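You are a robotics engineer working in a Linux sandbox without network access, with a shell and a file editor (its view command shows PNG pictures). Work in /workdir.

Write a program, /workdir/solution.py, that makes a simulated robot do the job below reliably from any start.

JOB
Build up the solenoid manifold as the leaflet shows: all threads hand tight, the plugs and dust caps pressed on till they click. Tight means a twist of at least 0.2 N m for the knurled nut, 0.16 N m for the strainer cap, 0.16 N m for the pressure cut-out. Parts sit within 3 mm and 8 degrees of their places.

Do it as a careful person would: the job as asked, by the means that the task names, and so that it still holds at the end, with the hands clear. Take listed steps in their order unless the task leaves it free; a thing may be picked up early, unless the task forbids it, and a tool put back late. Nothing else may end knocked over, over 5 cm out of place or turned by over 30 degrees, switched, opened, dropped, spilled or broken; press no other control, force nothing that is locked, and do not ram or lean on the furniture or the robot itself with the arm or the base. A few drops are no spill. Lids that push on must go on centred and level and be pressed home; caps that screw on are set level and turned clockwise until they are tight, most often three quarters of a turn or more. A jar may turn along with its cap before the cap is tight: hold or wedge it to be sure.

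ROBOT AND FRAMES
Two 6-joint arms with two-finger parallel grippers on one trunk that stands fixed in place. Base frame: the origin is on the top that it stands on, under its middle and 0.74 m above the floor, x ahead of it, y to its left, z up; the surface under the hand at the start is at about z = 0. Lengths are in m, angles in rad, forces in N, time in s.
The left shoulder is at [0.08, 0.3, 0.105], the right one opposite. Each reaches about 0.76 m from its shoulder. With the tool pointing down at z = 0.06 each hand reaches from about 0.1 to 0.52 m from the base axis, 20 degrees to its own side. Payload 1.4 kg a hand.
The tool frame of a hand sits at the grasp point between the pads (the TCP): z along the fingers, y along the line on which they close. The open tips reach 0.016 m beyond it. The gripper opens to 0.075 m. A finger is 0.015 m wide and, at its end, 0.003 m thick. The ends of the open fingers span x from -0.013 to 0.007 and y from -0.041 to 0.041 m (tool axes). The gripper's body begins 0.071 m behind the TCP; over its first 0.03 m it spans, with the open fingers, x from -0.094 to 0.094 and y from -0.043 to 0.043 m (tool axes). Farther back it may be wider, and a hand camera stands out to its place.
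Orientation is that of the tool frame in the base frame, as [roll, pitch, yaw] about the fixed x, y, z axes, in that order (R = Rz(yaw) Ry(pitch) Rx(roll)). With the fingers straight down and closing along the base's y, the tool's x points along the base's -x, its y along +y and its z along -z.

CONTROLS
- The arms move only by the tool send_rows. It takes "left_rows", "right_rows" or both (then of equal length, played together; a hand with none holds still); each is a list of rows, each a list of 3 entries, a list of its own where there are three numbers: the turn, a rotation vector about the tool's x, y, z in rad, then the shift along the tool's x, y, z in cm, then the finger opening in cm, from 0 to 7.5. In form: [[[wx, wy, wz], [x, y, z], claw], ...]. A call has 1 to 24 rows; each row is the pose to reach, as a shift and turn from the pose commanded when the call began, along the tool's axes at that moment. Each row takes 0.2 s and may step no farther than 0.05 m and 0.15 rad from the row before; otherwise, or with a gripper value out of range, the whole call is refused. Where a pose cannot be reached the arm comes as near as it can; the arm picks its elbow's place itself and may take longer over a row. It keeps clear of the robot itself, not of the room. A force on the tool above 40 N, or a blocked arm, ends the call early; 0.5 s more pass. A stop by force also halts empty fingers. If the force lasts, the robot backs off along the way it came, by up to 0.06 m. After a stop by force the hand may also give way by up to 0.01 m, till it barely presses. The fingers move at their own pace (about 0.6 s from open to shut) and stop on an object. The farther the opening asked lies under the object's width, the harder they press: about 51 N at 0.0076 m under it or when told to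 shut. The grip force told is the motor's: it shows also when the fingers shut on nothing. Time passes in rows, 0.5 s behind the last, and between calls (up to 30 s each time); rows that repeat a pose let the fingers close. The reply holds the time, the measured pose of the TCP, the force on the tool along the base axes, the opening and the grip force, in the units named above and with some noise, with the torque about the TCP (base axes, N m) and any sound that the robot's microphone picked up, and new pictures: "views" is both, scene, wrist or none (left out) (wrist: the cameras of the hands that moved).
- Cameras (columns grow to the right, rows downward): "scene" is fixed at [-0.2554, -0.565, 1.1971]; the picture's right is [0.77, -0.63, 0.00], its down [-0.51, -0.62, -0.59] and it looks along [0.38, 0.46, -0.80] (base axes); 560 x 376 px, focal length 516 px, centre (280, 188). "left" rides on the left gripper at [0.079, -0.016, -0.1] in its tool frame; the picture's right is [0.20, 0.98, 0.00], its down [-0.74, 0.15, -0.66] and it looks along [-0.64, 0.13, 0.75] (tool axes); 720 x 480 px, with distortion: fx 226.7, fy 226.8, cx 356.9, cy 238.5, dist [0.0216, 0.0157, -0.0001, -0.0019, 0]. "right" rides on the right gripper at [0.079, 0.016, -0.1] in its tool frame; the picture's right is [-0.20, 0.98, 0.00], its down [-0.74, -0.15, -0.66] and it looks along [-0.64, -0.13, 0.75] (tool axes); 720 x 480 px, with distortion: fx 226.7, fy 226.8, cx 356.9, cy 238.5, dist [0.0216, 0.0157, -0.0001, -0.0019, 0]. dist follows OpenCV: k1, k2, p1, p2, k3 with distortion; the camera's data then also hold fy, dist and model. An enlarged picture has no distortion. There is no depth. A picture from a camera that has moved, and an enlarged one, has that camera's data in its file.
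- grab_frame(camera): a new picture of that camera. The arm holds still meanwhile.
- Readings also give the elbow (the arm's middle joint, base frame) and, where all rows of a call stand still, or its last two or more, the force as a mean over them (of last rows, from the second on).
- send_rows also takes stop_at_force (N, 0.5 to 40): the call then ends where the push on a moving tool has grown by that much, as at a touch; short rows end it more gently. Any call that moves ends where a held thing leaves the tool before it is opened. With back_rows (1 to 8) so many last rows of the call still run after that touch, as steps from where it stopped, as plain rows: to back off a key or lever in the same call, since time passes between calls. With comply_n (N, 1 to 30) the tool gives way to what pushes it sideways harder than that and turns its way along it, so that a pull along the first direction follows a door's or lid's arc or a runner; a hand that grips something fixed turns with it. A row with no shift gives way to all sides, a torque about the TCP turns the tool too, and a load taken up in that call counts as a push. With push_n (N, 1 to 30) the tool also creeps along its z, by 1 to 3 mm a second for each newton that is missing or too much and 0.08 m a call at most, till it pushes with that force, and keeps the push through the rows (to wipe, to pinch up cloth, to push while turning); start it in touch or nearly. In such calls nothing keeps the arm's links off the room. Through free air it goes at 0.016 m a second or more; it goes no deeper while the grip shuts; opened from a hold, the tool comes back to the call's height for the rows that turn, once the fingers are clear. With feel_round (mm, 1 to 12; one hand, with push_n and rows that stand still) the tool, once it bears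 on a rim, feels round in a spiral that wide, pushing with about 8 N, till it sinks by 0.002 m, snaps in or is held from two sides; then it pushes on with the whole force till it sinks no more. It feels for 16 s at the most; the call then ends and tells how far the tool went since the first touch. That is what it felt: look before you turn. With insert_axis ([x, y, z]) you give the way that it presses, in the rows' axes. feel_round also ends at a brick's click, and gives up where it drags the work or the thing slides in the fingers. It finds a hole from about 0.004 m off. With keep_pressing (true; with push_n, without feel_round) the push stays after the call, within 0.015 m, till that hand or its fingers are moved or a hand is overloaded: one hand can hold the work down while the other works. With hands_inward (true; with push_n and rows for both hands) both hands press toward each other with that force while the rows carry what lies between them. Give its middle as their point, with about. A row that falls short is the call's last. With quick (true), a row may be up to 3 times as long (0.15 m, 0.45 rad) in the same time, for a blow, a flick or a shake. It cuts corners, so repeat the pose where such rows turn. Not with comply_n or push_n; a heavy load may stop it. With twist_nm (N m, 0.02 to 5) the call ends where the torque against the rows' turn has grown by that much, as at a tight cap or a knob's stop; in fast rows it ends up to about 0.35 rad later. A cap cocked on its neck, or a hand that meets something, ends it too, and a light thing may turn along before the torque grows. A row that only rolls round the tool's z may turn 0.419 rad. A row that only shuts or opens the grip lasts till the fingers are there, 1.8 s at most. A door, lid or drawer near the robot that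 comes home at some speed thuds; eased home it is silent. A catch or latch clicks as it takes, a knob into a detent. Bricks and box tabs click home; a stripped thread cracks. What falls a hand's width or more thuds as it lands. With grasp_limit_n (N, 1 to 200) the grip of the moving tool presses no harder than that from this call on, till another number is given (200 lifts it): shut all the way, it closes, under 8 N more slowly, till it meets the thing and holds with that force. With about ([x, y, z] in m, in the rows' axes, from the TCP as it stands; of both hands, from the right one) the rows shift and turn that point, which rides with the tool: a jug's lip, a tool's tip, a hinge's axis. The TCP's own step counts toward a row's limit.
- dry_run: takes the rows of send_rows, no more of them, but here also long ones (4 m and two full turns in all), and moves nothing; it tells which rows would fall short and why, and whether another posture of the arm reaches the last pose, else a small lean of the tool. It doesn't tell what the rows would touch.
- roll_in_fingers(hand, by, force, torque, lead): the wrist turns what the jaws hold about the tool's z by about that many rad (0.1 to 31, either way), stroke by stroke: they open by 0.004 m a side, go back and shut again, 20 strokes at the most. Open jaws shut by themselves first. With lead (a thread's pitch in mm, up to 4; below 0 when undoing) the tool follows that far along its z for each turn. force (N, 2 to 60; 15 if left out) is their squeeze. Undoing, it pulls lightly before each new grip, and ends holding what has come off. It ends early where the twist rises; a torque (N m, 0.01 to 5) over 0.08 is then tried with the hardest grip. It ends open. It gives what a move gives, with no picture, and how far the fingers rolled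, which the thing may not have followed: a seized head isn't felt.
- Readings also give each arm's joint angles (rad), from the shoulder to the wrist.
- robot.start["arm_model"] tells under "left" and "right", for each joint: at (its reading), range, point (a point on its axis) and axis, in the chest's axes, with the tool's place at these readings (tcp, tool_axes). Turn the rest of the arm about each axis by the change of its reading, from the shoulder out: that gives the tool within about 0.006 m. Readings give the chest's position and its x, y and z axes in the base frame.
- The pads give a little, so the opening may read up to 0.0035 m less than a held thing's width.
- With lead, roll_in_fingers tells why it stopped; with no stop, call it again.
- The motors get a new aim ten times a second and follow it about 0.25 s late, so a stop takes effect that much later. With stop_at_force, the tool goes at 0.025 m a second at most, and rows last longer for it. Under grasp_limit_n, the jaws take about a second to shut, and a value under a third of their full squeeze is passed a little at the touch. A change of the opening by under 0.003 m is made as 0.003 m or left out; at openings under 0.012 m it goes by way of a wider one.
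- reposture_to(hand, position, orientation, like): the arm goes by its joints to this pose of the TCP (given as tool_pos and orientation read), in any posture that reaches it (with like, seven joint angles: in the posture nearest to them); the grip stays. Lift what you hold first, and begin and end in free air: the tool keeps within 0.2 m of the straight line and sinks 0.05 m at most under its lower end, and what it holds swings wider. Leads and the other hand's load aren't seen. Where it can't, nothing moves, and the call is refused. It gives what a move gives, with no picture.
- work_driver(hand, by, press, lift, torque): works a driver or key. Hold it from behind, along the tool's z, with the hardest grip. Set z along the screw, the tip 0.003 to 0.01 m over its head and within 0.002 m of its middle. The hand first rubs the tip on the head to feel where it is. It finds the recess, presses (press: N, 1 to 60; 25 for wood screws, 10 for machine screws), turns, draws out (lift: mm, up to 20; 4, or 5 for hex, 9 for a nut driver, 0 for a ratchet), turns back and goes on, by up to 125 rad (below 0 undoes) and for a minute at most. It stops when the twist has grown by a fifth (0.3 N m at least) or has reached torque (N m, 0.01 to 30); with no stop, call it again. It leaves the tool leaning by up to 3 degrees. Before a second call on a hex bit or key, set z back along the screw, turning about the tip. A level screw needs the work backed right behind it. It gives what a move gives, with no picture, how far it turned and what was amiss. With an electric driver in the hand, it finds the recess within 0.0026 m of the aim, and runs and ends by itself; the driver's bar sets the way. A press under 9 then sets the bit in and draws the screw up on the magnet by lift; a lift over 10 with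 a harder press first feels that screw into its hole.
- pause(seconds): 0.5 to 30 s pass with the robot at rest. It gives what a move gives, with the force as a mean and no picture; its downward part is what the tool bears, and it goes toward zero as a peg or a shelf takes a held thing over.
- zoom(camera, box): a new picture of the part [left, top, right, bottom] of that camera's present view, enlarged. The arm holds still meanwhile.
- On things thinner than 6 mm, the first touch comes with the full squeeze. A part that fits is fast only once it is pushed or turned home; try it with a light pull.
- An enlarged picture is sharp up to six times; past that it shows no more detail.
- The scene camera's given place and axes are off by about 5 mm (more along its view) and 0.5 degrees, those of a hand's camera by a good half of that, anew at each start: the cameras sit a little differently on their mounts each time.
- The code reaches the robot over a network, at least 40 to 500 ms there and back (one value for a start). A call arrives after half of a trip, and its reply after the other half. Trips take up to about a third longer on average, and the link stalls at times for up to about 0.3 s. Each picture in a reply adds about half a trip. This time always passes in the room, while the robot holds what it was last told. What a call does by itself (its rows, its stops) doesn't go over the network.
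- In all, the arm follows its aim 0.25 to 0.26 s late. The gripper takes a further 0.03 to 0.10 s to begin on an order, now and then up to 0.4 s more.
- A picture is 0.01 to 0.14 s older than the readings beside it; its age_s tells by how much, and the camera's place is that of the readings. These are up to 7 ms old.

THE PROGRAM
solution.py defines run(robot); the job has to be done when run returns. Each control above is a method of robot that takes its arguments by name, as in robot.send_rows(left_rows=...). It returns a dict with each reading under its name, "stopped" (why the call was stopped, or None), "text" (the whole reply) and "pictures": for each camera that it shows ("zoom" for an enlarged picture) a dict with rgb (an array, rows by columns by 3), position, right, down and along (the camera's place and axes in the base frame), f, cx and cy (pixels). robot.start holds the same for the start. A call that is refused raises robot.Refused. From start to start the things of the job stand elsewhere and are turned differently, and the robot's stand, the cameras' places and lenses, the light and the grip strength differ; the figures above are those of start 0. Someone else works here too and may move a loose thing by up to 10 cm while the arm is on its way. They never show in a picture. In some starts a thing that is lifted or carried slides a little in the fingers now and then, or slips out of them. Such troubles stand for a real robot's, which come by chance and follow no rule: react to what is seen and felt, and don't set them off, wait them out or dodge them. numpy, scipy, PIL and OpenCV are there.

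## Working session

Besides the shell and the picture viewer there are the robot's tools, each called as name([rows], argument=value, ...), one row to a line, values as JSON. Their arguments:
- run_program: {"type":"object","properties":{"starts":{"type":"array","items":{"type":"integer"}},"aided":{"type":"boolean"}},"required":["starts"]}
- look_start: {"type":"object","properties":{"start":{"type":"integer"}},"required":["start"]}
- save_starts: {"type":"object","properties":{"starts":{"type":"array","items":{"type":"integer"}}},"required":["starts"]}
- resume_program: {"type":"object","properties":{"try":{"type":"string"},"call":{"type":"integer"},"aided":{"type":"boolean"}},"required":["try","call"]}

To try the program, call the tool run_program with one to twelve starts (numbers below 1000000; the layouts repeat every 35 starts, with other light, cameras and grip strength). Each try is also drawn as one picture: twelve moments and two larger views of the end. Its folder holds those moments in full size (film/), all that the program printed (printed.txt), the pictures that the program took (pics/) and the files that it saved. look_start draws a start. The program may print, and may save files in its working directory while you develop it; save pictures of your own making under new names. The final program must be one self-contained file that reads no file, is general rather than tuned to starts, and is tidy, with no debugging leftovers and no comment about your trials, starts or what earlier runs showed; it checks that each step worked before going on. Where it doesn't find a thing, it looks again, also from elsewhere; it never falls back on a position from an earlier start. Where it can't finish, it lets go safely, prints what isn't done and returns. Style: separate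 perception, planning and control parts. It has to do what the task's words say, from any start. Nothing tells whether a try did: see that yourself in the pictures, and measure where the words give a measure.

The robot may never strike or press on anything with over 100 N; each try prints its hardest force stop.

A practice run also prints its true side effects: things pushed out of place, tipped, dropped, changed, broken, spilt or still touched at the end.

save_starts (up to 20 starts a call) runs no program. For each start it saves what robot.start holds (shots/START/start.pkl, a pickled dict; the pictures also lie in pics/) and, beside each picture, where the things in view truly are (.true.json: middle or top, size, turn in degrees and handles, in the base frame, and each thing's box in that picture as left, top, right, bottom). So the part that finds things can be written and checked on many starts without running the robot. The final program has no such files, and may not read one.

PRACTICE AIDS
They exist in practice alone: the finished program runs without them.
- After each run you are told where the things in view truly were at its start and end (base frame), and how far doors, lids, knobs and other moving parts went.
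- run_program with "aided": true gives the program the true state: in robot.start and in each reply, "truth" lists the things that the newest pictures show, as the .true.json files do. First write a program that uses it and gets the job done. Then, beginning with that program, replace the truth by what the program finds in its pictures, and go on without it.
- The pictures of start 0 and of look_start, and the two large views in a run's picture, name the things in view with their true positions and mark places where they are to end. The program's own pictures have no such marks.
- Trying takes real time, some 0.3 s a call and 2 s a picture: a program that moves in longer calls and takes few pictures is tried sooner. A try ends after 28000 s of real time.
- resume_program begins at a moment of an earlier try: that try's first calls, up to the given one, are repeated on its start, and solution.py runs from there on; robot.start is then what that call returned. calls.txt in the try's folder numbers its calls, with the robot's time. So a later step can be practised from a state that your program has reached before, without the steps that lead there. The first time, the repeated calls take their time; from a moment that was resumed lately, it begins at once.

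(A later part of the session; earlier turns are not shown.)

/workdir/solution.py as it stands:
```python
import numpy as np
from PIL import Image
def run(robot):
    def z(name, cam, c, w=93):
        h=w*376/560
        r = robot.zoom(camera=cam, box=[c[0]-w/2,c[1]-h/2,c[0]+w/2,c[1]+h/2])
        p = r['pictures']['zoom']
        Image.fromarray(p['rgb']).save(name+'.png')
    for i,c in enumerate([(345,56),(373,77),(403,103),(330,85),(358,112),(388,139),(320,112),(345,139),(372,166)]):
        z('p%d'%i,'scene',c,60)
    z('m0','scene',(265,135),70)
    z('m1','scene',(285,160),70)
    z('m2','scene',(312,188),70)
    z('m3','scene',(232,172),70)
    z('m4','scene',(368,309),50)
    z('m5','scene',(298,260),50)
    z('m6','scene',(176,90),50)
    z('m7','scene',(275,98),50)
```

run_program(starts=[0])

```text
start 0: the program ran to its end; ended at 7 s after 17 calls; force stops 0; side effects: none; picture: runs/005_start0/film.png
truly, at the start (base frame, m): seal ring middle [0.221, 0.168, 0.004], turned 94.0 degrees; valve coil middle [0.174, 0.244, 0.02], turned -83.0 degrees; seal ring middle [0.328, 0.429, 0.004], turned 26.0 degrees; valve coil middle [0.252, 0.263, 0.02], turned 174.0 degrees; seal ring middle [0.377, 0.496, 0.004], turned 117.0 degrees; valve coil middle [0.451, 0.272, 0.02], turned -176.0 degrees; mesh strainer middle [0.502, 0.408, 0.024], turned 157.0 degrees; knurled nut middle [0.087, 0.135, 0.008], turned 127.0 degrees; coil plug middle [0.244, 0.093, 0.013], turned -1.0 degrees; knurled nut middle [0.145, 0.039, 0.008], turned -115.0 degrees; coil plug middle [0.357, 0.045, 0.021], turned 24.0 degrees; knurled nut middle [0.457, 0.031, 0.008], turned 108.0 degrees; coil plug middle [0.181, -0.092, 0.013], turned 8.0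 degrees; strainer cap middle [0.275, 0.642, 0.014], turned -152.0 degrees; pressure cut-out middle [0.227, -0.3, 0.013], turned -18.0 degrees; dust cap middle [0.458, 0.095, 0.008], turned -158.0 degrees
truly, at the end (base frame, m): seal ring middle [0.221, 0.168, 0.004], turned 94.0 degrees; valve coil middle [0.174, 0.244, 0.02], turned -83.0 degrees; seal ring middle [0.328, 0.429, 0.004], turned 26.0 degrees; valve coil middle [0.252, 0.263, 0.02], turned 174.0 degrees; seal ring middle [0.377, 0.496, 0.004], turned 117.0 degrees; valve coil middle [0.451, 0.272, 0.02], turned -176.0 degrees; mesh strainer middle [0.502, 0.408, 0.024], turned 157.0 degrees; knurled nut middle [0.087, 0.135, 0.008], turned 127.0 degrees; coil plug middle [0.244, 0.093, 0.013], turned -1.0 degrees; knurled nut middle [0.145, 0.039, 0.008], turned -115.0 degrees; coil plug middle [0.357, 0.045, 0.021], turned 24.0 degrees; knurled nut middle [0.457, 0.031, 0.008], turned 108.0 degrees; coil plug middle [0.181, -0.092, 0.013], turned 8.0 degrees; strainer cap middle [0.275, 0.642, 0.014], turned -152.0 degrees; pressure cut-out middle [0.227, -0.3, 0.013], turned -18.0 degrees; dust cap middle [0.458, 0.095, 0.008], turned -158.0 degrees
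```

```bash
cd /workdir; mkdir -p tools; cat > tools/mont.py <<'EOF'
import sys
from PIL import Image
def mont(files,out,cols=3,w=None):
    ims=[Image.open(f).convert('RGB') if isinstance(f,str) else Image.fromarray(f) for f in files]
    if w: ims=[m.resize((w,int(m.height*w/m.width)),Image.LANCZOS) for m in ims]
    cw=max(m.width for m in ims); ch=max(m.height for m in ims)
    rows=(len(ims)+cols-1)//cols
    W=Image.new('RGB',(cw*cols,ch*rows))
    for i,m in enumerate(ims): W.paste(m,((i%cols)*cw,(i//cols)*ch))
    W.save(out)
if __name__=='__main__':
    mont(sys.argv[4:],sys.argv[1],int(sys.argv[2]),int(sys.argv[3]) or None)
EOF
cd runs/005_start0; python3 ../../tools/mont.py /tmp/a.png 3 0 p?.png;  python3 ../../tools/mont.py /tmp/b.png 3 0 m?.png
```

```text
(no output)
```

View /tmp/a.png

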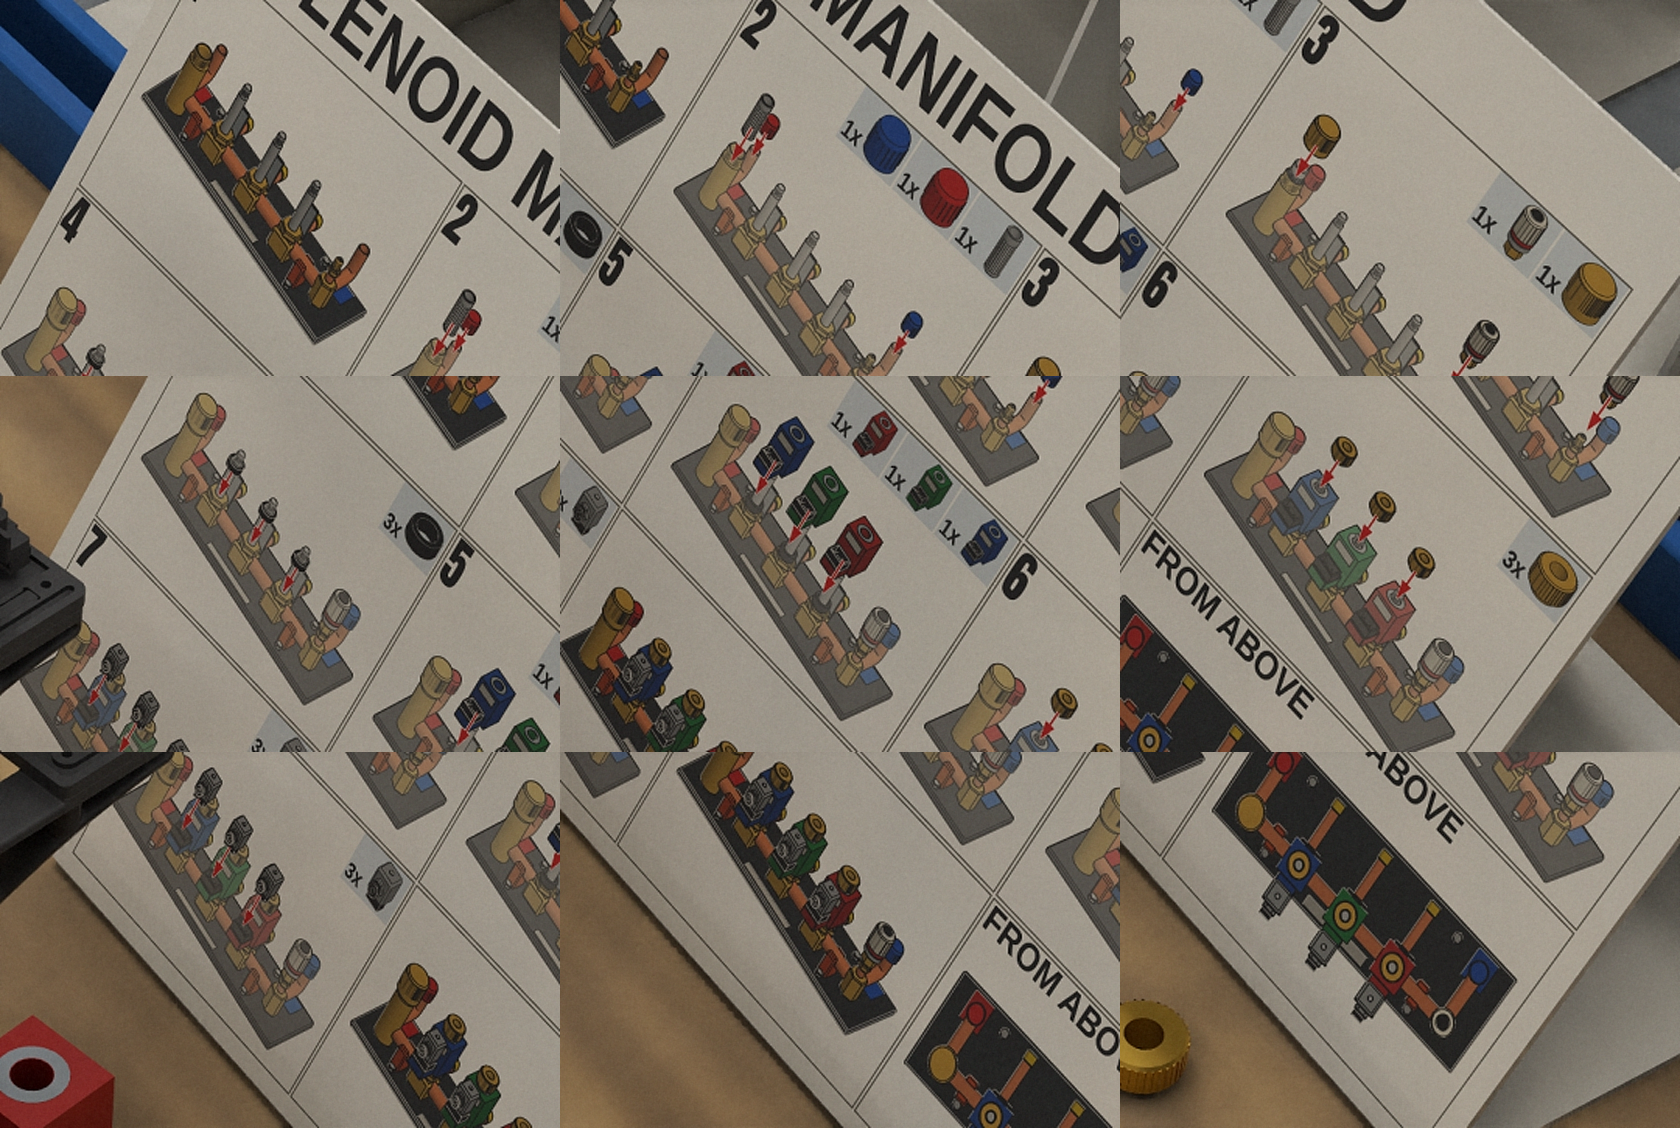

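View /tmp/b.png

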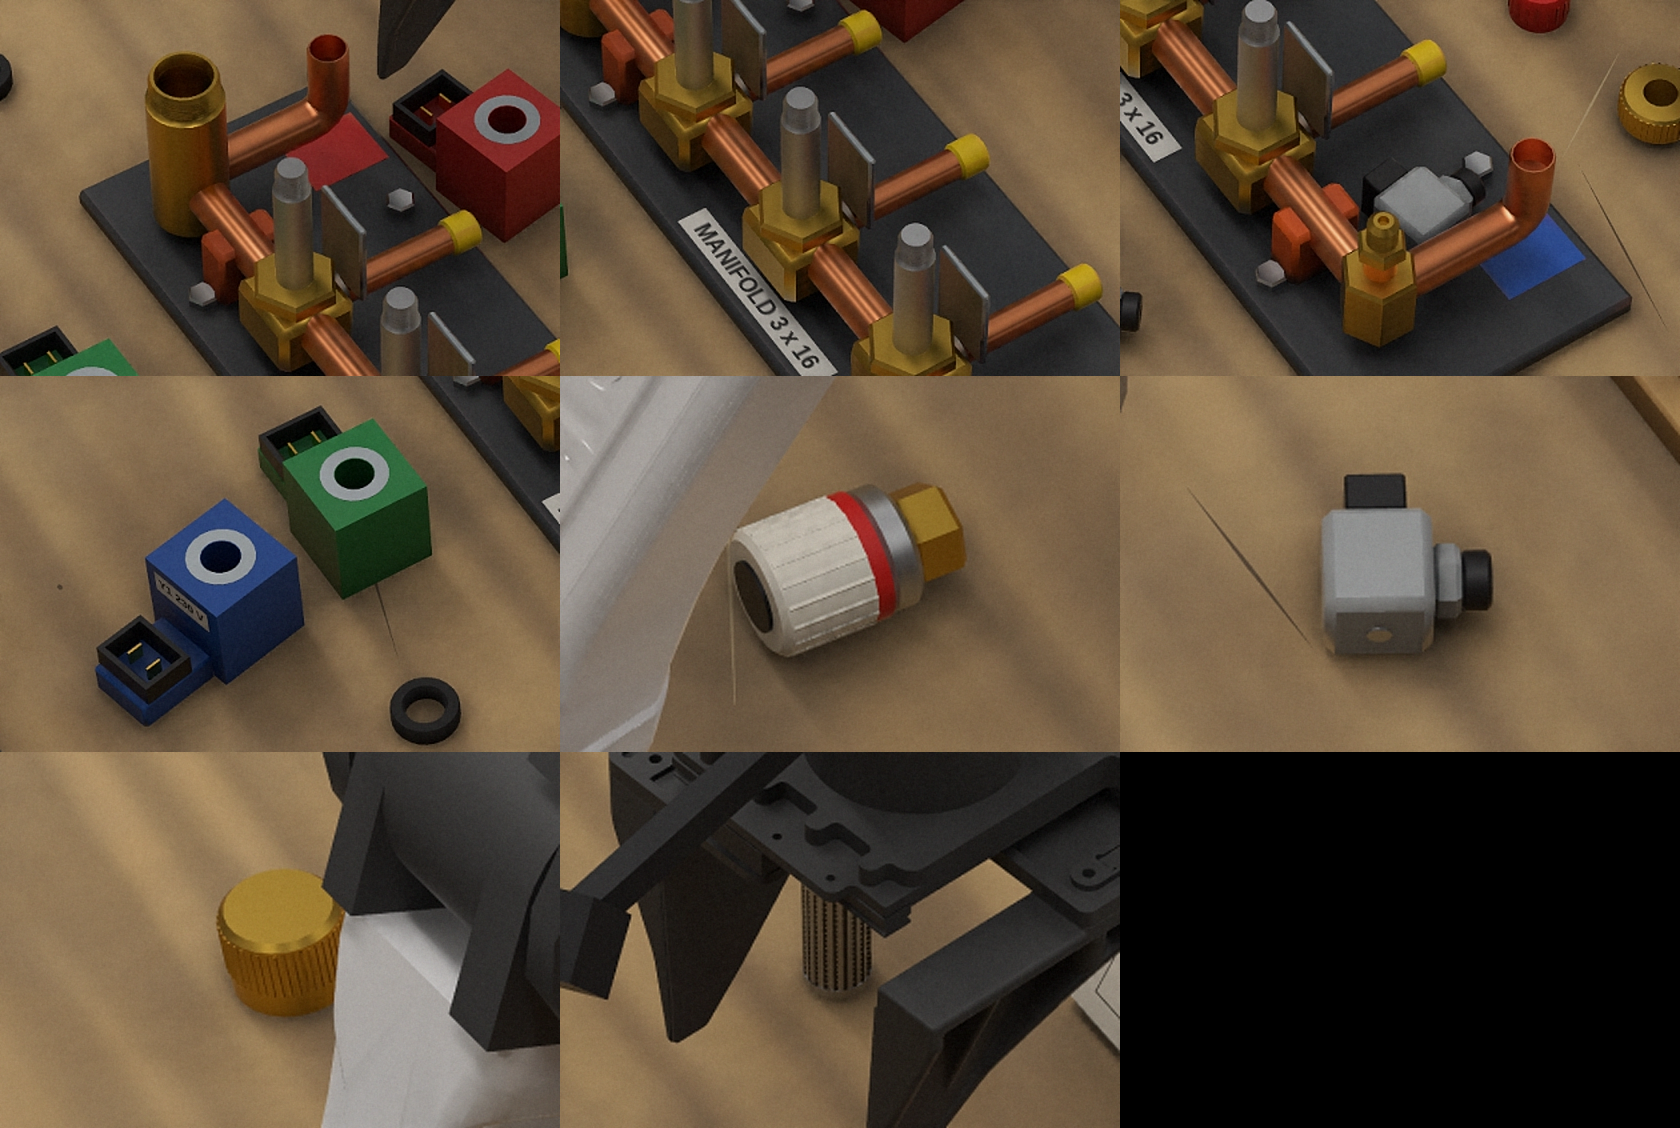

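```bash
cd /workdir; python3 tools/mont.py /tmp/a.png 3 0 $(for s in 1 2 3 4 5 6 7 8 9; do echo shots/$s/pics/000_scene.png; done); python3 tools/mont.py /tmp/b.png 3 0 $(for s in 10 11 12 13 14 15 16 17 18; do echo shots/$s/pics/000_scene.png; done)
python3 - <<'EOF'
import json,glob,pickle
import numpy as np
from collections import defaultdict
D=defaultdict(list)
for s in range(20):
    T={}
    for c in ['scene','left','right']:
        for t in json.load(open(f'/workdir/shots/{s}/pics/000_{c}.true.json'))['things']:
            T[(t['name'],tuple(t['centre']))]=t
    for k,t in T.items(): D[t['name']].append((s,t))
    st=pickle.load(open(f'/workdir/shots/{s}/start.pkl','rb'))
    print(s,st['pictures']['scene']['position'],st['pictures']['scene']['along'],st['pictures']['scene']['f'],st['pictures']['left']['f'],st['pictures']['right']['f'],st['left_tool_pos'],st['chest position'],len(T))
for n,L in D.items():
    c=np.array([t['centre'] for s,t in L])
    print(n,len(L),c.min(0),c.max(0),set(tuple(t['size']) for s,t in L),set(t['tilt'] for s,t in L),set(tuple(t['foot_top_z']) for s,t in L))
for s,t in D['plug holder']: print(s,t)
EOF
```

```text
0 [-0.2554 -0.565   1.1971] [ 0.3757  0.4596 -0.8047] 516.5 226.7 226.7 [0.3962, 0.2963, 0.1165] [0.0001, 0.0001, 0.1051] 16
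1 [-0.439  -0.6699  1.1738] [ 0.434   0.5346 -0.7251] 516.5 226.7 226.7 [0.3956, 0.2967, 0.1167] [0.0, -0.0002, 0.1052] 16
2 [-0.1406  0.1242  1.1315] [ 0.3981  0.0999 -0.9119] 427.8 226.7 226.7 [0.3974, 0.2963, 0.1084] [0.0001, 0.0002, 0.1049] 16
3 [-0.2411  0.7782  0.8732] [ 0.4936 -0.4727 -0.73  ] 480.5 226.7 226.7 [0.3969, 0.2967, 0.1169] [-0.0002, 0.0002, 0.1049] 16
4 [-0.0088 -0.3163  0.9878] [ 0.3176  0.4952 -0.8087] 385.6 226.7 226.7 [0.1892, 0.6284, 0.1161] [0.0001, 0.0001, 0.1049] 16
5 [-0.1998 -0.3829  0.9238] [ 0.4381  0.521  -0.7326] 439.1 226.7 226.7 [0.1585, 0.5362, 0.1257] [-0.0001, 0.0001, 0.1051] 16
6 [-0.2717  0.3997  0.8047] [ 0.4827 -0.543  -0.6871] 410.7 226.7 226.7 [0.396, 0.2965, 0.117] [0.0001, -0.0, 0.1051] 16
7 [-0.0018 -0.8314  0.9187] [ 0.2411  0.577  -0.7803] 459.7 226.7 226.7 [0.3967, 0.2964, 0.1256] [-0.0001, 0.0002, 0.1051] 16
8 [-0.1357  0.6987  1.1366] [ 0.2569 -0.5574 -0.7895] 516.5 226.7 226.7 [0.3963, 0.2968, 0.1166] [0.0001, 0.0, 0.1049] 16
9 [-0.3005  0.3296  0.883 ] [ 0.4959 -0.3866 -0.7776] 437.1 226.7 226.7 [0.3959, 0.2963, 0.1165] [0.0, 0.0001, 0.105] 16
10 [ 0.0391 -0.209   1.1849] [ 0.1389  0.0789 -0.9872] 424.0 226.7 226.7 [0.3936, 0.2966, 0.1211] [-0.0001, 0.0001, 0.1051] 16
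11 [-0.1847  0.2641  1.4437] [ 0.3577 -0.0112 -0.9338] 516.5 226.7 226.7 [0.397, 0.2972, 0.1184] [0.0001, -0.0001, 0.105] 16
12 [-0.0749 -0.2575  1.0134] [ 0.3114  0.4544 -0.8346] 373.0 226.7 226.7 [0.1608, 0.5413, 0.1217] [-0.0, 0.0001, 0.1049] 16
13 [-0.6403 -0.2033  0.987 ] [ 0.6606  0.3524 -0.663 ] 516.5 226.7 226.7 [0.3962, 0.2962, 0.1097] [0.0002, -0.0001, 0.1051] 16
14 [-0.1243  0.6819  1.2647] [ 0.2334 -0.4728 -0.8497] 516.5 226.7 226.7 [0.3973, 0.2968, 0.1164] [0.0001, -0.0001, 0.1049] 16
15 [-0.437  -0.4223  0.7825] [ 0.6027  0.525  -0.6009] 448.0 226.7 226.7 [0.3964, 0.2962, 0.1164] [0.0002, 0.0002, 0.1049] 16
16 [-0.5833 -0.5171  0.8783] [ 0.6812  0.4554 -0.5733] 516.5 226.7 226.7 [0.3959, 0.2967, 0.1201] [0.0001, 0.0, 0.1051] 16
17 [-0.2593  0.4466  0.8632] [ 0.4861 -0.5182 -0.7037] 469.0 226.7 226.7 [0.3958, 0.2969, 0.1163] [-0.0, -0.0, 0.1052] 16
18 [-0.0597 -0.8748  0.9551] [ 0.247   0.5595 -0.7911] 450.1 226.7 226.7 [0.3969, 0.2971, 0.115] [0.0, -0.0001, 0.1051] 16
19 [-0.4973 -0.2054  0.7977] [ 0.6443  0.4067 -0.6476] 422.0 226.7 226.7 [0.3977, 0.2972, 0.1035] [-0.0001, 0.0, 0.1051] 16
seal ring 56 [ 0.023 -0.254  0.004] [0.623 0.695 0.004] {(0.023, 0.023, 0.008)} {0} {(0.0, 0.008)}
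valve coil 60 [ 0.063 -0.235  0.02 ] [0.637 0.758 0.02 ] {(0.038, 0.071, 0.04)} {0} {(0.0, 0.04)}
mesh strainer 19 [ 0.104 -0.136  0.024] [0.638 0.735 0.024] {(0.02, 0.02, 0.048)} {0} {(0.0, 0.048)}
knurled nut 58 [ 0.041 -0.655  0.008] [0.631 0.312 0.008] {(0.027, 0.027, 0.016)} {0} {(0.0, 0.016)}
coil plug 59 [ 0.132 -0.704  0.013] [0.54  0.331 0.021] {(0.025, 0.038, 0.036)} {100, 90, 68} {(-0.003, 0.046), (0.008, 0.033), (0.0, 0.031), (-0.005, 0.033), (0.0, 0.025)}
strainer cap 20 [ 0.066 -0.016  0.014] [0.478 0.699 0.014] {(0.036, 0.036, 0.027)} {0} {(0.0, 0.027)}
pressure cut-out 20 [ 0.158 -0.447  0.013] [0.499 0.248 0.013] {(0.026, 0.026, 0.046)} {90} {(0.0, 0.026)}
dust cap 27 [ 0.055 -0.55   0.008] [0.609 0.293 0.008] {(0.022, 0.022, 0.016)} {0} {(0.0, 0.016)}
plug holder 1 [ 0.261 -0.215  0.011] [ 0.261 -0.215  0.011] {(0.19, 0.044, 0.021)} {0} {(0.0, 0.021)}
1 {'name': 'plug holder', 'centre': [0.261, -0.215, 0.011], 'size': [0.19, 0.044, 0.021], 'yaw': -99.0, 'tilt': 0, 'foot_top_z': [0.0, 0.021]}
```

View /tmp/a.png

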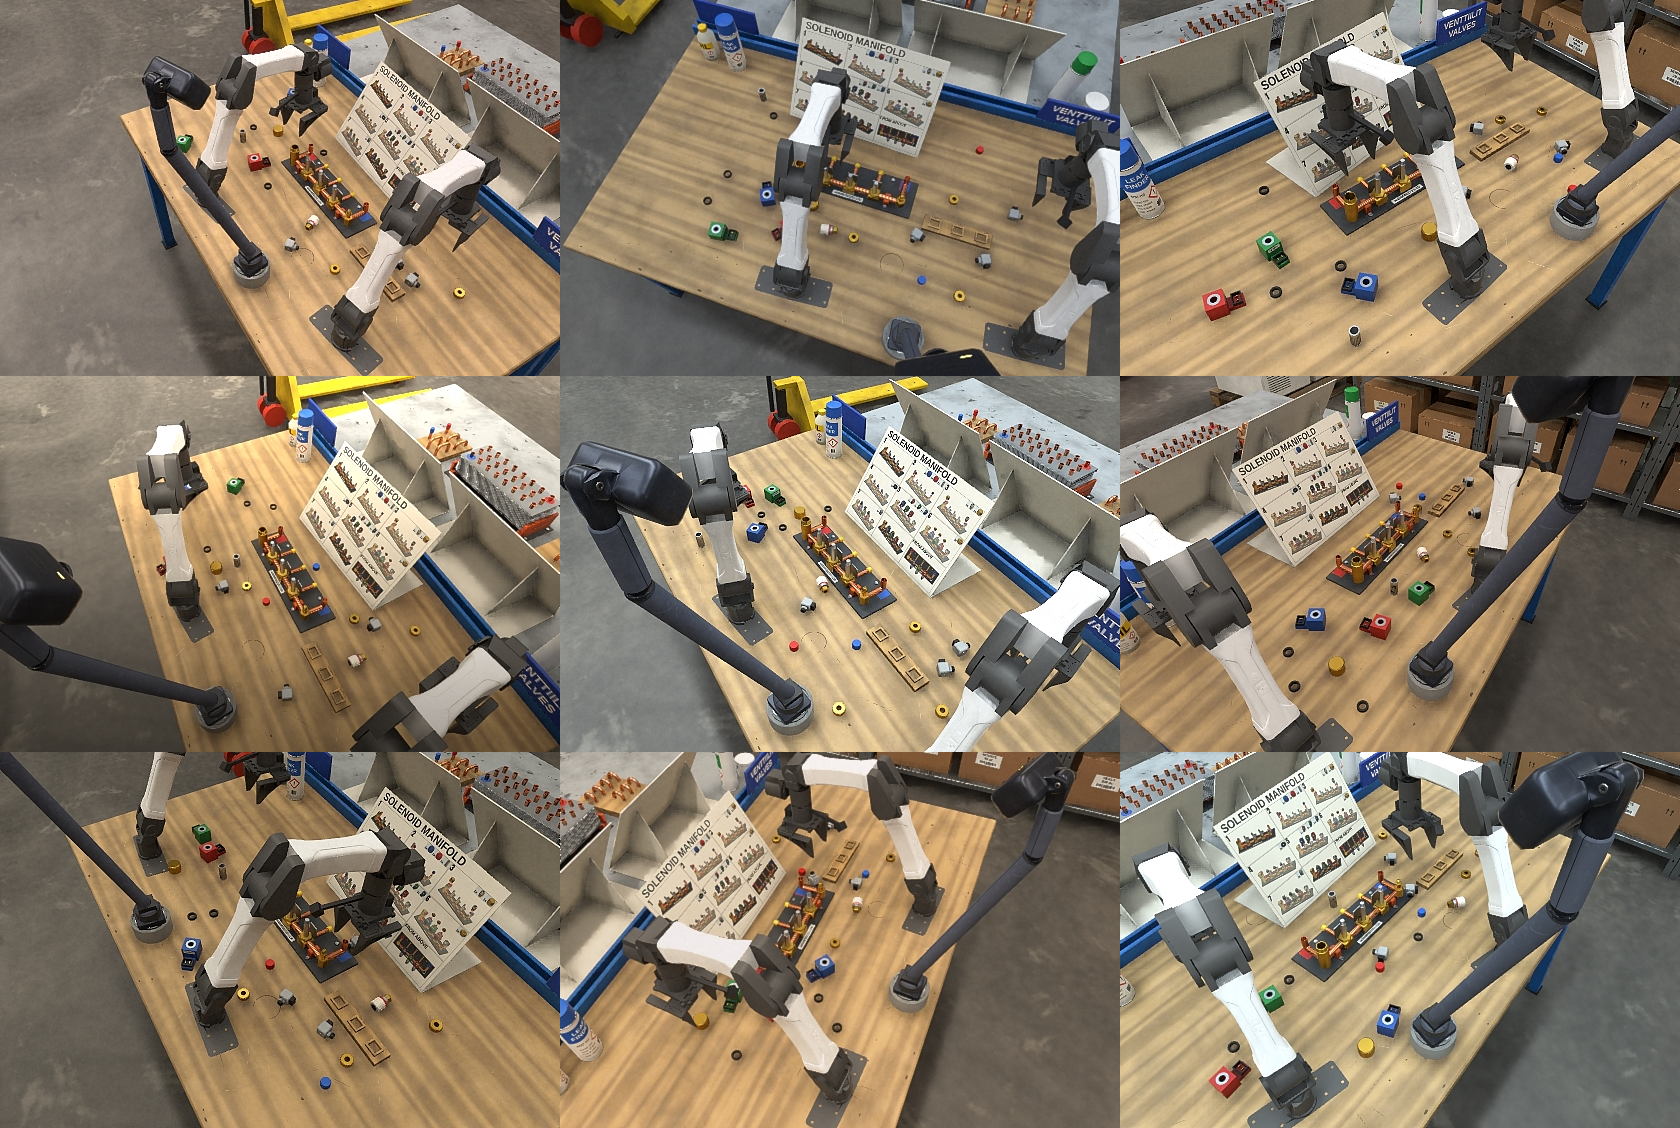

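View /tmp/b.png

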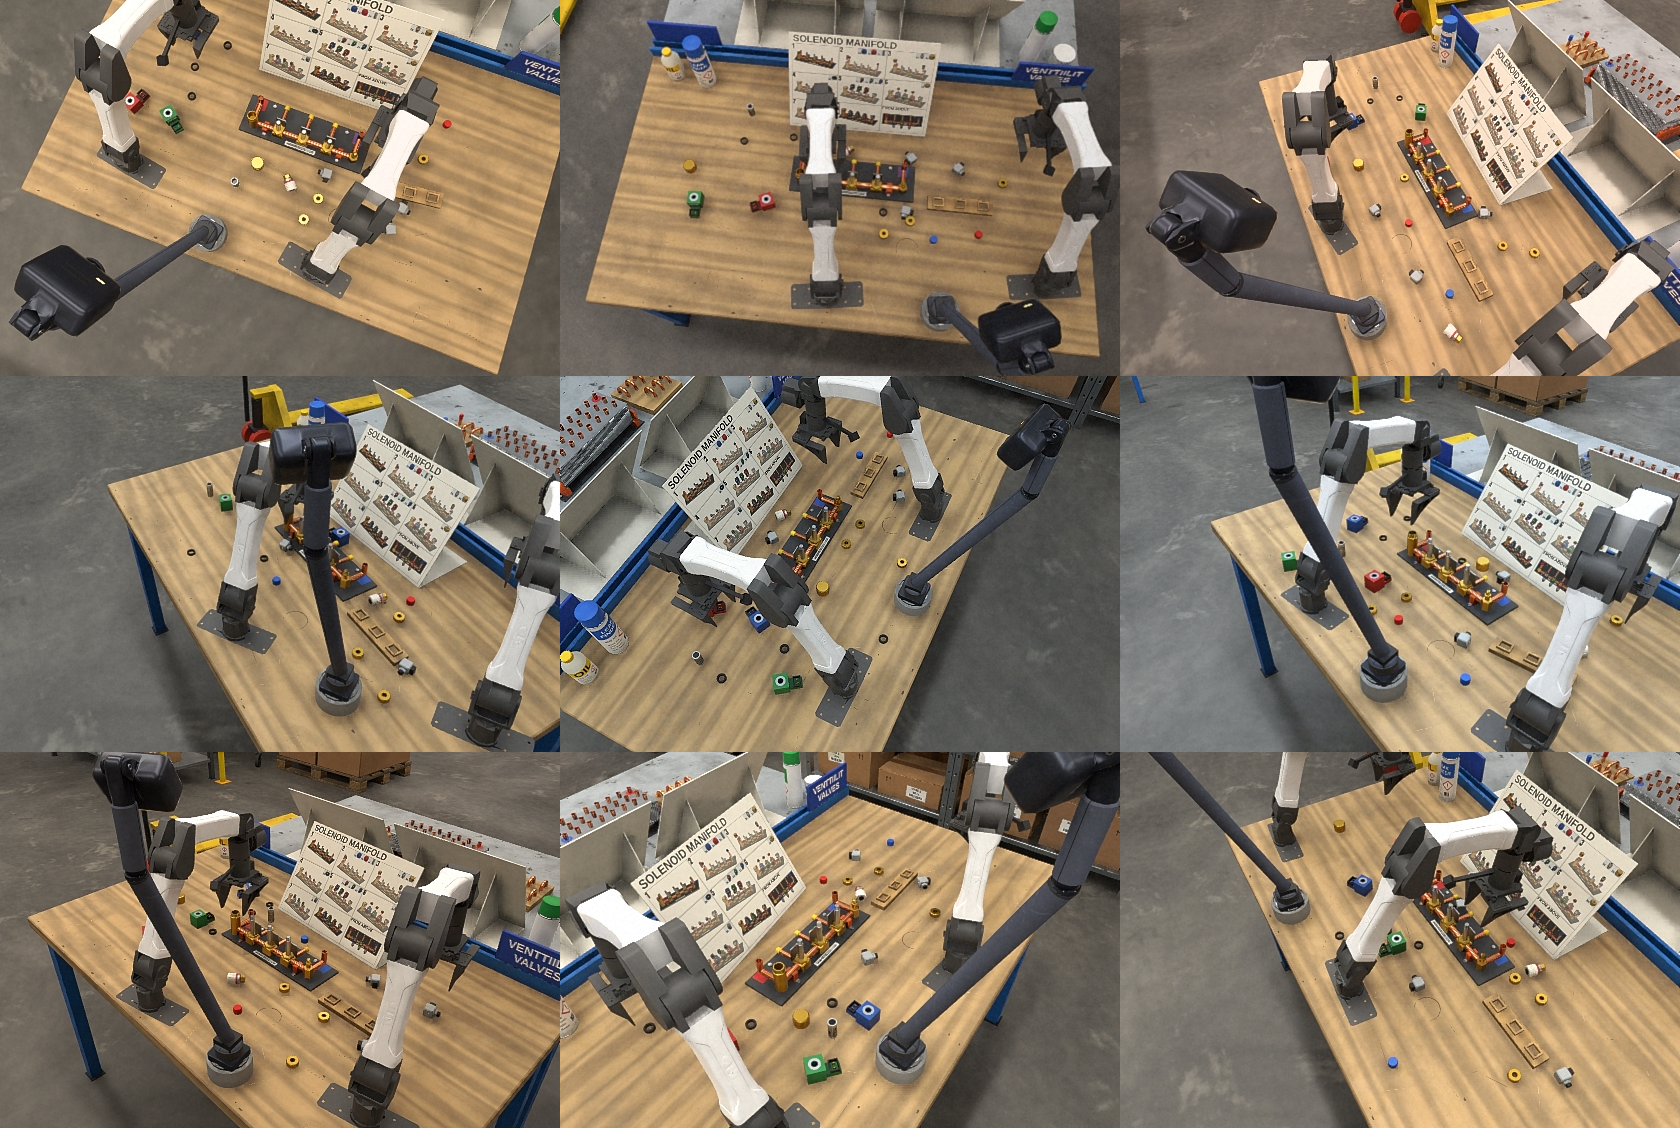

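```bash
cd /workdir; mkdir -p dev; cat > dev/kin0.py <<'EOF'
import numpy as np, pickle
from scipy.spatial.transform import Rotation as Rot
def rv(v): return Rot.from_rotvec(v).as_matrix()
class Arm:
    def __init__(s,m,chest):
        k=[0,1,3,4,5,6]
        s.at=np.array(m['at'])[k]; s.rng=np.array(m['range'])[k]
        s.pt=np.array(m['point'])[k]+chest; ax=np.array(m['axis'])[k]; s.ax=ax/np.linalg.norm(ax,axis=1)[:,None]
        s.p0=np.array(m['tcp'])+chest; s.R0=Rot.from_matrix(np.array(m['tool_axes']).T).as_matrix()
    def fk(s,q):
        R=np.eye(3);t=np.zeros(3);P=[];A=[]
        for i in range(6):
            P.append(R@s.pt[i]+t);A.append(R@s.ax[i])
            Ri=rv(s.ax[i]*(q[i]-s.at[i])); t=t+R@(s.pt[i]-Ri@s.pt[i]); R=R@Ri
        return R@s.R0,R@s.p0+t,np.array(P),np.array(A)
    def ik(s,R,p,q):
        q=q.copy()
        for _ in range(60):
            Rc,pc,P,A=s.fk(q)
            e=np.r_[p-pc,0.2*Rot.from_matrix(R@Rc.T).as_rotvec()]
            if np.linalg.norm(e)<1e-4: return q,True
            J=np.r_[np.cross(A,pc-P).T,0.2*A.T]
            d=np.linalg.solve(J.T@J+1e-4*np.eye(6),J.T@e)
            q=np.clip(q+d*min(1,0.4/np.abs(d).max()),s.rng[:,0],s.rng[:,1])
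        return q,False
if __name__=='__main__':
    np.set_printoptions(precision=4,suppress=True,linewidth=150)
    for n in (0,4):
      st=pickle.load(open(f'shots/{n}/start.pkl','rb'))
      for side in ('left','right'):
        a=Arm(st['arm_model'][side],np.array([0,0,0.105]))
        R,p,P,A=a.fk(np.array([0,0,0,0,np.pi/2,0]))
        print(side,'\n',R,p,'\n',P,'\n',A)
    a=Arm(pickle.load(open(f'shots/0/start.pkl','rb'))['arm_model']['left'],np.array([0,0,0.105]))
    for yaw in (0,0.8,1.57):
      print('yaw',yaw)
      for z in (0.01,0.05,0.1,0.13,0.16,0.19,0.22,0.25):
        s=''
        for r in np.arange(0.04,0.62,0.02):
            R=rv([0,0,yaw])@np.diag([-1,1,-1.])
            q,ok=a.ik(R,np.array([0.06+r,0.3,z]),a.at)
            s+=('%.2f '%r if ok else '---- ')
        print(z,s)
EOF
python3 dev/kin0.py
```

```text
left 
 [[ 1.      0.0001  0.0002]
 [-0.0001  1.      0.0001]
 [-0.0002 -0.0001  1.    ]] [0.0641 0.3    0.8543] 
 [[ 0.06    0.3     0.0641]
 [ 0.08    0.3     0.105 ]
 [ 0.08    0.2999  0.369 ]
 [ 0.0201  0.3     0.614 ]
 [-0.0194  0.3     0.6879]
 [ 0.0201  0.3     0.7232]] 
 [[ 0.      0.     -1.    ]
 [ 0.      1.      0.    ]
 [ 0.      1.      0.    ]
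 [ 0.      1.      0.    ]
 [-1.      0.      0.0002]
 [-0.0002 -0.0001 -1.    ]]
right 
 [[ 1.      0.     -0.0002]
 [-0.      1.     -0.0001]
 [ 0.0002  0.0001  1.    ]] [ 0.0639 -0.3     0.8543] 
 [[ 0.06   -0.3     0.0641]
 [ 0.08   -0.2999  0.105 ]
 [ 0.0799 -0.3     0.3691]
 [ 0.02   -0.2999  0.6141]
 [-0.0195 -0.3     0.688 ]
 [ 0.02   -0.3     0.7233]] 
 [[ 0.      0.      1.    ]
 [ 0.0001  1.      0.    ]
 [ 0.0001  1.      0.    ]
 [ 0.0001  1.      0.    ]
 [ 1.     -0.0001  0.0001]
 [-0.0002 -0.0001  1.    ]]
left 
 [[ 1.      0.0001 -0.    ]
 [-0.0001  1.     -0.    ]
 [ 0.      0.      1.    ]] [0.064  0.3    0.8545] 
 [[ 0.06    0.3     0.0641]
 [ 0.08    0.3     0.105 ]
 [ 0.08    0.3     0.369 ]
 [ 0.0199  0.3     0.6141]
 [-0.0195  0.3     0.6881]
 [ 0.02    0.3     0.7234]] 
 [[ 0.      0.     -1.    ]
 [ 0.0001  1.      0.    ]
 [ 0.0001  1.     -0.    ]
 [ 0.0001  1.     -0.    ]
 [-1.      0.0001 -0.0001]
 [ 0.0001  0.     -1.    ]]
right 
 [[ 1.      0.0001  0.    ]
 [-0.0001  1.     -0.0001]
 [-0.      0.0001  1.    ]] [ 0.0638 -0.3     0.8544] 
 [[ 0.06   -0.3     0.0641]
 [ 0.08   -0.2999  0.105 ]
 [ 0.0799 -0.3     0.369 ]
 [ 0.0199 -0.2999  0.614 ]
 [-0.0196 -0.3     0.688 ]
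 [ 0.0199 -0.3     0.7234]] 
 [[ 0.      0.      1.    ]
 [ 0.0001  1.      0.    ]
 [ 0.0001  1.      0.    ]
 [ 0.0001  1.     -0.    ]
 [ 1.     -0.0001  0.0001]
 [ 0.     -0.      1.    ]]
yaw 0
0.01 0.04 0.06 0.08 0.10 0.12 0.14 0.16 0.18 0.20 0.22 0.24 0.26 0.28 0.30 0.32 0.34 0.36 0.38 0.40 0.42 0.44 0.46 ---- ---- ---- ---- ---- ---- ---- 
0.05 0.04 0.06 0.08 0.10 0.12 0.14 0.16 0.18 0.20 0.22 0.24 0.26 0.28 0.30 0.32 0.34 0.36 0.38 0.40 0.42 0.44 ---- ---- ---- ---- ---- ---- ---- ---- 
0.1 0.04 0.06 0.08 0.10 0.12 0.14 0.16 0.18 0.20 0.22 0.24 0.26 0.28 0.30 0.32 0.34 0.36 0.38 0.40 ---- ---- ---- ---- ---- ---- ---- ---- ---- ---- 
0.13 ---- ---- 0.08 0.10 0.12 0.14 0.16 0.18 0.20 0.22 0.24 0.26 0.28 0.30 0.32 0.34 0.36 ---- ---- ---- ---- ---- ---- ---- ---- ---- ---- ---- ---- 
0.16 ---- ---- ---- ---- ---- 0.14 0.16 0.18 0.20 0.22 0.24 0.26 0.28 0.30 0.32 ---- ---- ---- ---- ---- ---- ---- ---- ---- ---- ---- ---- ---- ---- 
0.19 ---- ---- ---- ---- ---- ---- ---- ---- ---- ---- ---- ---- ---- ---- ---- ---- ---- ---- ---- ---- ---- ---- ---- ---- ---- ---- ---- ---- ---- 
0.22 ---- ---- ---- ---- ---- ---- ---- ---- ---- ---- ---- ---- ---- ---- ---- ---- ---- ---- ---- ---- ---- ---- ---- ---- ---- ---- ---- ---- ---- 
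0.25 ---- ---- ---- ---- ---- ---- ---- ---- ---- ---- ---- ---- ---- ---- ---- ---- ---- ---- ---- ---- ---- ---- ---- ---- ---- ---- ---- ---- ---- 
yaw 0.8
0.01 0.04 0.06 0.08 0.10 0.12 0.14 0.16 0.18 0.20 0.22 0.24 0.26 0.28 0.30 0.32 0.34 0.36 0.38 0.40 0.42 0.44 0.46 0.48 ---- ---- ---- ---- ---- ---- 
0.05 0.04 0.06 0.08 0.10 0.12 0.14 0.16 0.18 0.20 0.22 0.24 0.26 0.28 0.30 0.32 0.34 0.36 0.38 0.40 0.42 0.44 0.46 ---- ---- ---- ---- ---- ---- ---- 
0.1 0.04 0.06 0.08 0.10 0.12 0.14 0.16 0.18 0.20 0.22 0.24 0.26 0.28 0.30 0.32 0.34 0.36 0.38 0.40 0.42 ---- ---- ---- ---- ---- ---- ---- ---- ---- 
0.13 ---- ---- 0.08 0.10 0.12 0.14 0.16 0.18 0.20 0.22 0.24 0.26 0.28 0.30 0.32 0.34 0.36 0.38 ---- ---- ---- ---- ---- ---- ---- ---- ---- ---- ---- 
0.16 ---- ---- ---- ---- ---- 0.14 0.16 0.18 0.20 0.22 0.24 0.26 0.28 0.30 0.32 ---- ---- ---- ---- ---- ---- ---- ---- ---- ---- ---- ---- ---- ---- 
0.19 ---- ---- ---- ---- ---- ---- ---- ---- ---- ---- ---- ---- ---- ---- ---- ---- ---- ---- ---- ---- ---- ---- ---- ---- ---- ---- ---- ---- ---- 
0.22 ---- ---- ---- ---- ---- ---- ---- ---- ---- ---- ---- ---- ---- ---- ---- ---- ---- ---- ---- ---- ---- ---- ---- ---- ---- ---- ---- ---- ---- 
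0.25 ---- ---- ---- ---- ---- ---- ---- ---- ---- ---- ---- ---- ---- ---- ---- ---- ---- ---- ---- ---- ---- ---- ---- ---- ---- ---- ---- ---- ---- 
yaw 1.57
0.01 0.04 0.06 0.08 0.10 0.12 0.14 0.16 0.18 0.20 0.22 0.24 0.26 0.28 0.30 0.32 0.34 0.36 0.38 0.40 0.42 0.44 0.46 0.48 0.50 ---- ---- ---- ---- ---- 
0.05 0.04 0.06 0.08 0.10 0.12 0.14 0.16 0.18 0.20 0.22 0.24 0.26 0.28 0.30 0.32 0.34 0.36 0.38 0.40 0.42 0.44 0.46 0.48 ---- ---- ---- ---- ---- ---- 
0.1 ---- ---- 0.08 0.10 0.12 0.14 0.16 0.18 0.20 0.22 0.24 0.26 0.28 0.30 0.32 0.34 0.36 0.38 0.40 0.42 0.44 ---- ---- ---- ---- ---- ---- ---- ---- 
0.13 ---- ---- ---- ---- 0.12 0.14 0.16 0.18 0.20 0.22 0.24 0.26 0.28 0.30 0.32 0.34 0.36 0.38 0.40 ---- ---- ---- ---- ---- ---- ---- ---- ---- ---- 
0.16 ---- ---- ---- ---- ---- ---- 0.16 0.18 0.20 0.22 0.24 0.26 0.28 0.30 0.32 0.34 0.36 ---- ---- ---- ---- ---- ---- ---- ---- ---- ---- ---- ---- 
0.19 ---- ---- ---- ---- ---- ---- ---- ---- ---- ---- ---- ---- ---- ---- ---- ---- ---- ---- ---- ---- ---- ---- ---- ---- ---- ---- ---- ---- ---- 
0.22 ---- ---- ---- ---- ---- ---- ---- ---- ---- ---- ---- ---- ---- ---- ---- ---- ---- ---- ---- ---- ---- ---- ---- ---- ---- ---- ---- ---- ---- 
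0.25 ---- ---- ---- ---- ---- ---- ---- ---- ---- ---- ---- ---- ---- ---- ---- ---- ---- ---- ---- ---- ---- ---- ---- ---- ---- ---- ---- ---- ---- 
```

```bash
cd /workdir; cat > dev/common0.py <<'EOF'
import numpy as np, pickle, time
from PIL import Image
from scipy.spatial.transform import Rotation as Rot
np.set_printoptions(precision=4,suppress=True,linewidth=170)
def rv(v): return Rot.from_rotvec(v).as_matrix()
def lg(R): return Rot.from_matrix(R).as_rotvec()
DOWN=np.diag([-1,1,-1.])
def pose(r,s): return Rot.from_euler('xyz',r[s+'_orientation']).as_matrix(),np.array(r[s+'_tool_pos'])
LOG=[]
class H:
    def __init__(s,robot,side):
        s.r=robot;s.s=side;s.last=robot.start;s.R,s.p=pose(robot.start,side);s.g=7.5
    def go(s,R,p,g=None,step=0.03,hold=1,**kw):
        if g is not None: s.g=g
        w=lg(s.R.T@R);d=s.R.T@(np.array(p)-s.p)
        n=int(max(1,np.ceil(np.linalg.norm(d)/step),np.ceil(np.linalg.norm(w)/0.14)))
        if n+hold>24:
            s.go(s.R@rv(w/2),(s.p+p)/2,step=step,hold=0); return s.go(R,p,step=step,hold=hold,**kw)
        rows=[[list(w*min(1,k/n)),list(100*d*min(1,k/n)),s.g] for k in range(1,n+1+hold)]
        s.last=s.r.send_rows(**{s.s+'_rows':rows},**kw); s.R,s.p=R,np.array(p,float)
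        Rm,pm=pose(s.last,s.s)
        print(s.s,'cmd',s.p,'err mm',1000*(pm-s.p),'deg',np.degrees(lg(Rm@s.R.T)),'F',s.last[s.s+'_contact_force'],s.last['stopped'])
        return s.last
    def shot(s,name,box=None):
        r=s.r.grab_frame(camera=s.s) if box is None else s.r.zoom(camera=s.s,box=box)
        p=r['pictures'][s.s if box is None else 'zoom']
        LOG.append(dict(name=name,side=s.s,pic=p,truth=r.get('truth'),read={k:v for k,v in s.last.items() if k!='pictures'},cmd=(s.R,s.p)))
def save(): pickle.dump(LOG,open('log.pkl','wb'))
EOF
cat dev/common0.py > solution.py; cat >> solution.py <<'EOF'
def run(robot):
    L=H(robot,'left');R=H(robot,'right')
    t=time.time()
    r=L.go(DOWN,[0.33,0.27,0.15]); print(r['text'], r.keys()); print('t',time.time()-t)
    r=robot.dry_run(left_rows=[[[0,0,0],[0,0,-10],7.5]]); print(r['text'])
    k=0
    for (x,y,z,yaw,tilt) in [(0.33,0.27,0.15,0,0),(0.33,0.2,0.15,0,0),(0.33,0.13,0.15,0,0),(0.31,0.06,0.14,-0.3,0),(0.31,0.06,0.14,0.6,0),(0.33,0.13,0.15,1.0,0),(0.33,0.2,0.15,1.4,0),(0.33,0.27,0.15,1.4,0),(0.33,0.27,0.15,-1.5,0),(0.33,0.2,0.15,-1.5,0),(0.33,0.13,0.15,-1.9,0),(0.33,0.13,0.2,-0.5,0.6),(0.33,0.2,0.2,0,0.6),(0.33,0.2,0.3,0,0.7),(0.25,0.2,0.15,0,0),(0.25,0.12,0.08,0,0)]:
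        Rr=rv([0,0,yaw])@rv([0,-tilt,0])@DOWN
        t=time.time()
        L.go(Rr,[x,y,z]); t1=time.time(); L.shot('v%d'%k); L.shot('z%d'%k,[200,60,560,300]);k+=1
        print('t',t1-t,time.time()-t1)
    # small steps
    for d in [(0.001,0,0)]*5+[(-0.001,0,0)]*5+[(0,0.001,0)]*5+[(0,-0.001,0)]*5+[(0,0,0.001)]*5+[(0,0,-0.001)]*5:
        L.go(L.R,L.p+d)
    for g in (7.5,5,2.5,0):
        L.go(L.R,L.p,g=g,hold=4); L.shot('g%d'%g,[200,100,560,340])
    L.go(L.R,[0.25,0.12,0.15],g=7.5)
    L.go(rv([0,0,1.2])@DOWN,[0.2,0.55,0.15],g=7.5)
    for i,c in enumerate([(262,135),(285,160),(312,188)]):
        r=robot.zoom(camera='scene',box=[c[0]-46,c[1]-31,c[0]+47,c[1]+31]); LOG.append(dict(name='s%d'%i,pic=r['pictures']['zoom']))
    save()
EOF
```

```text
(no output)
```

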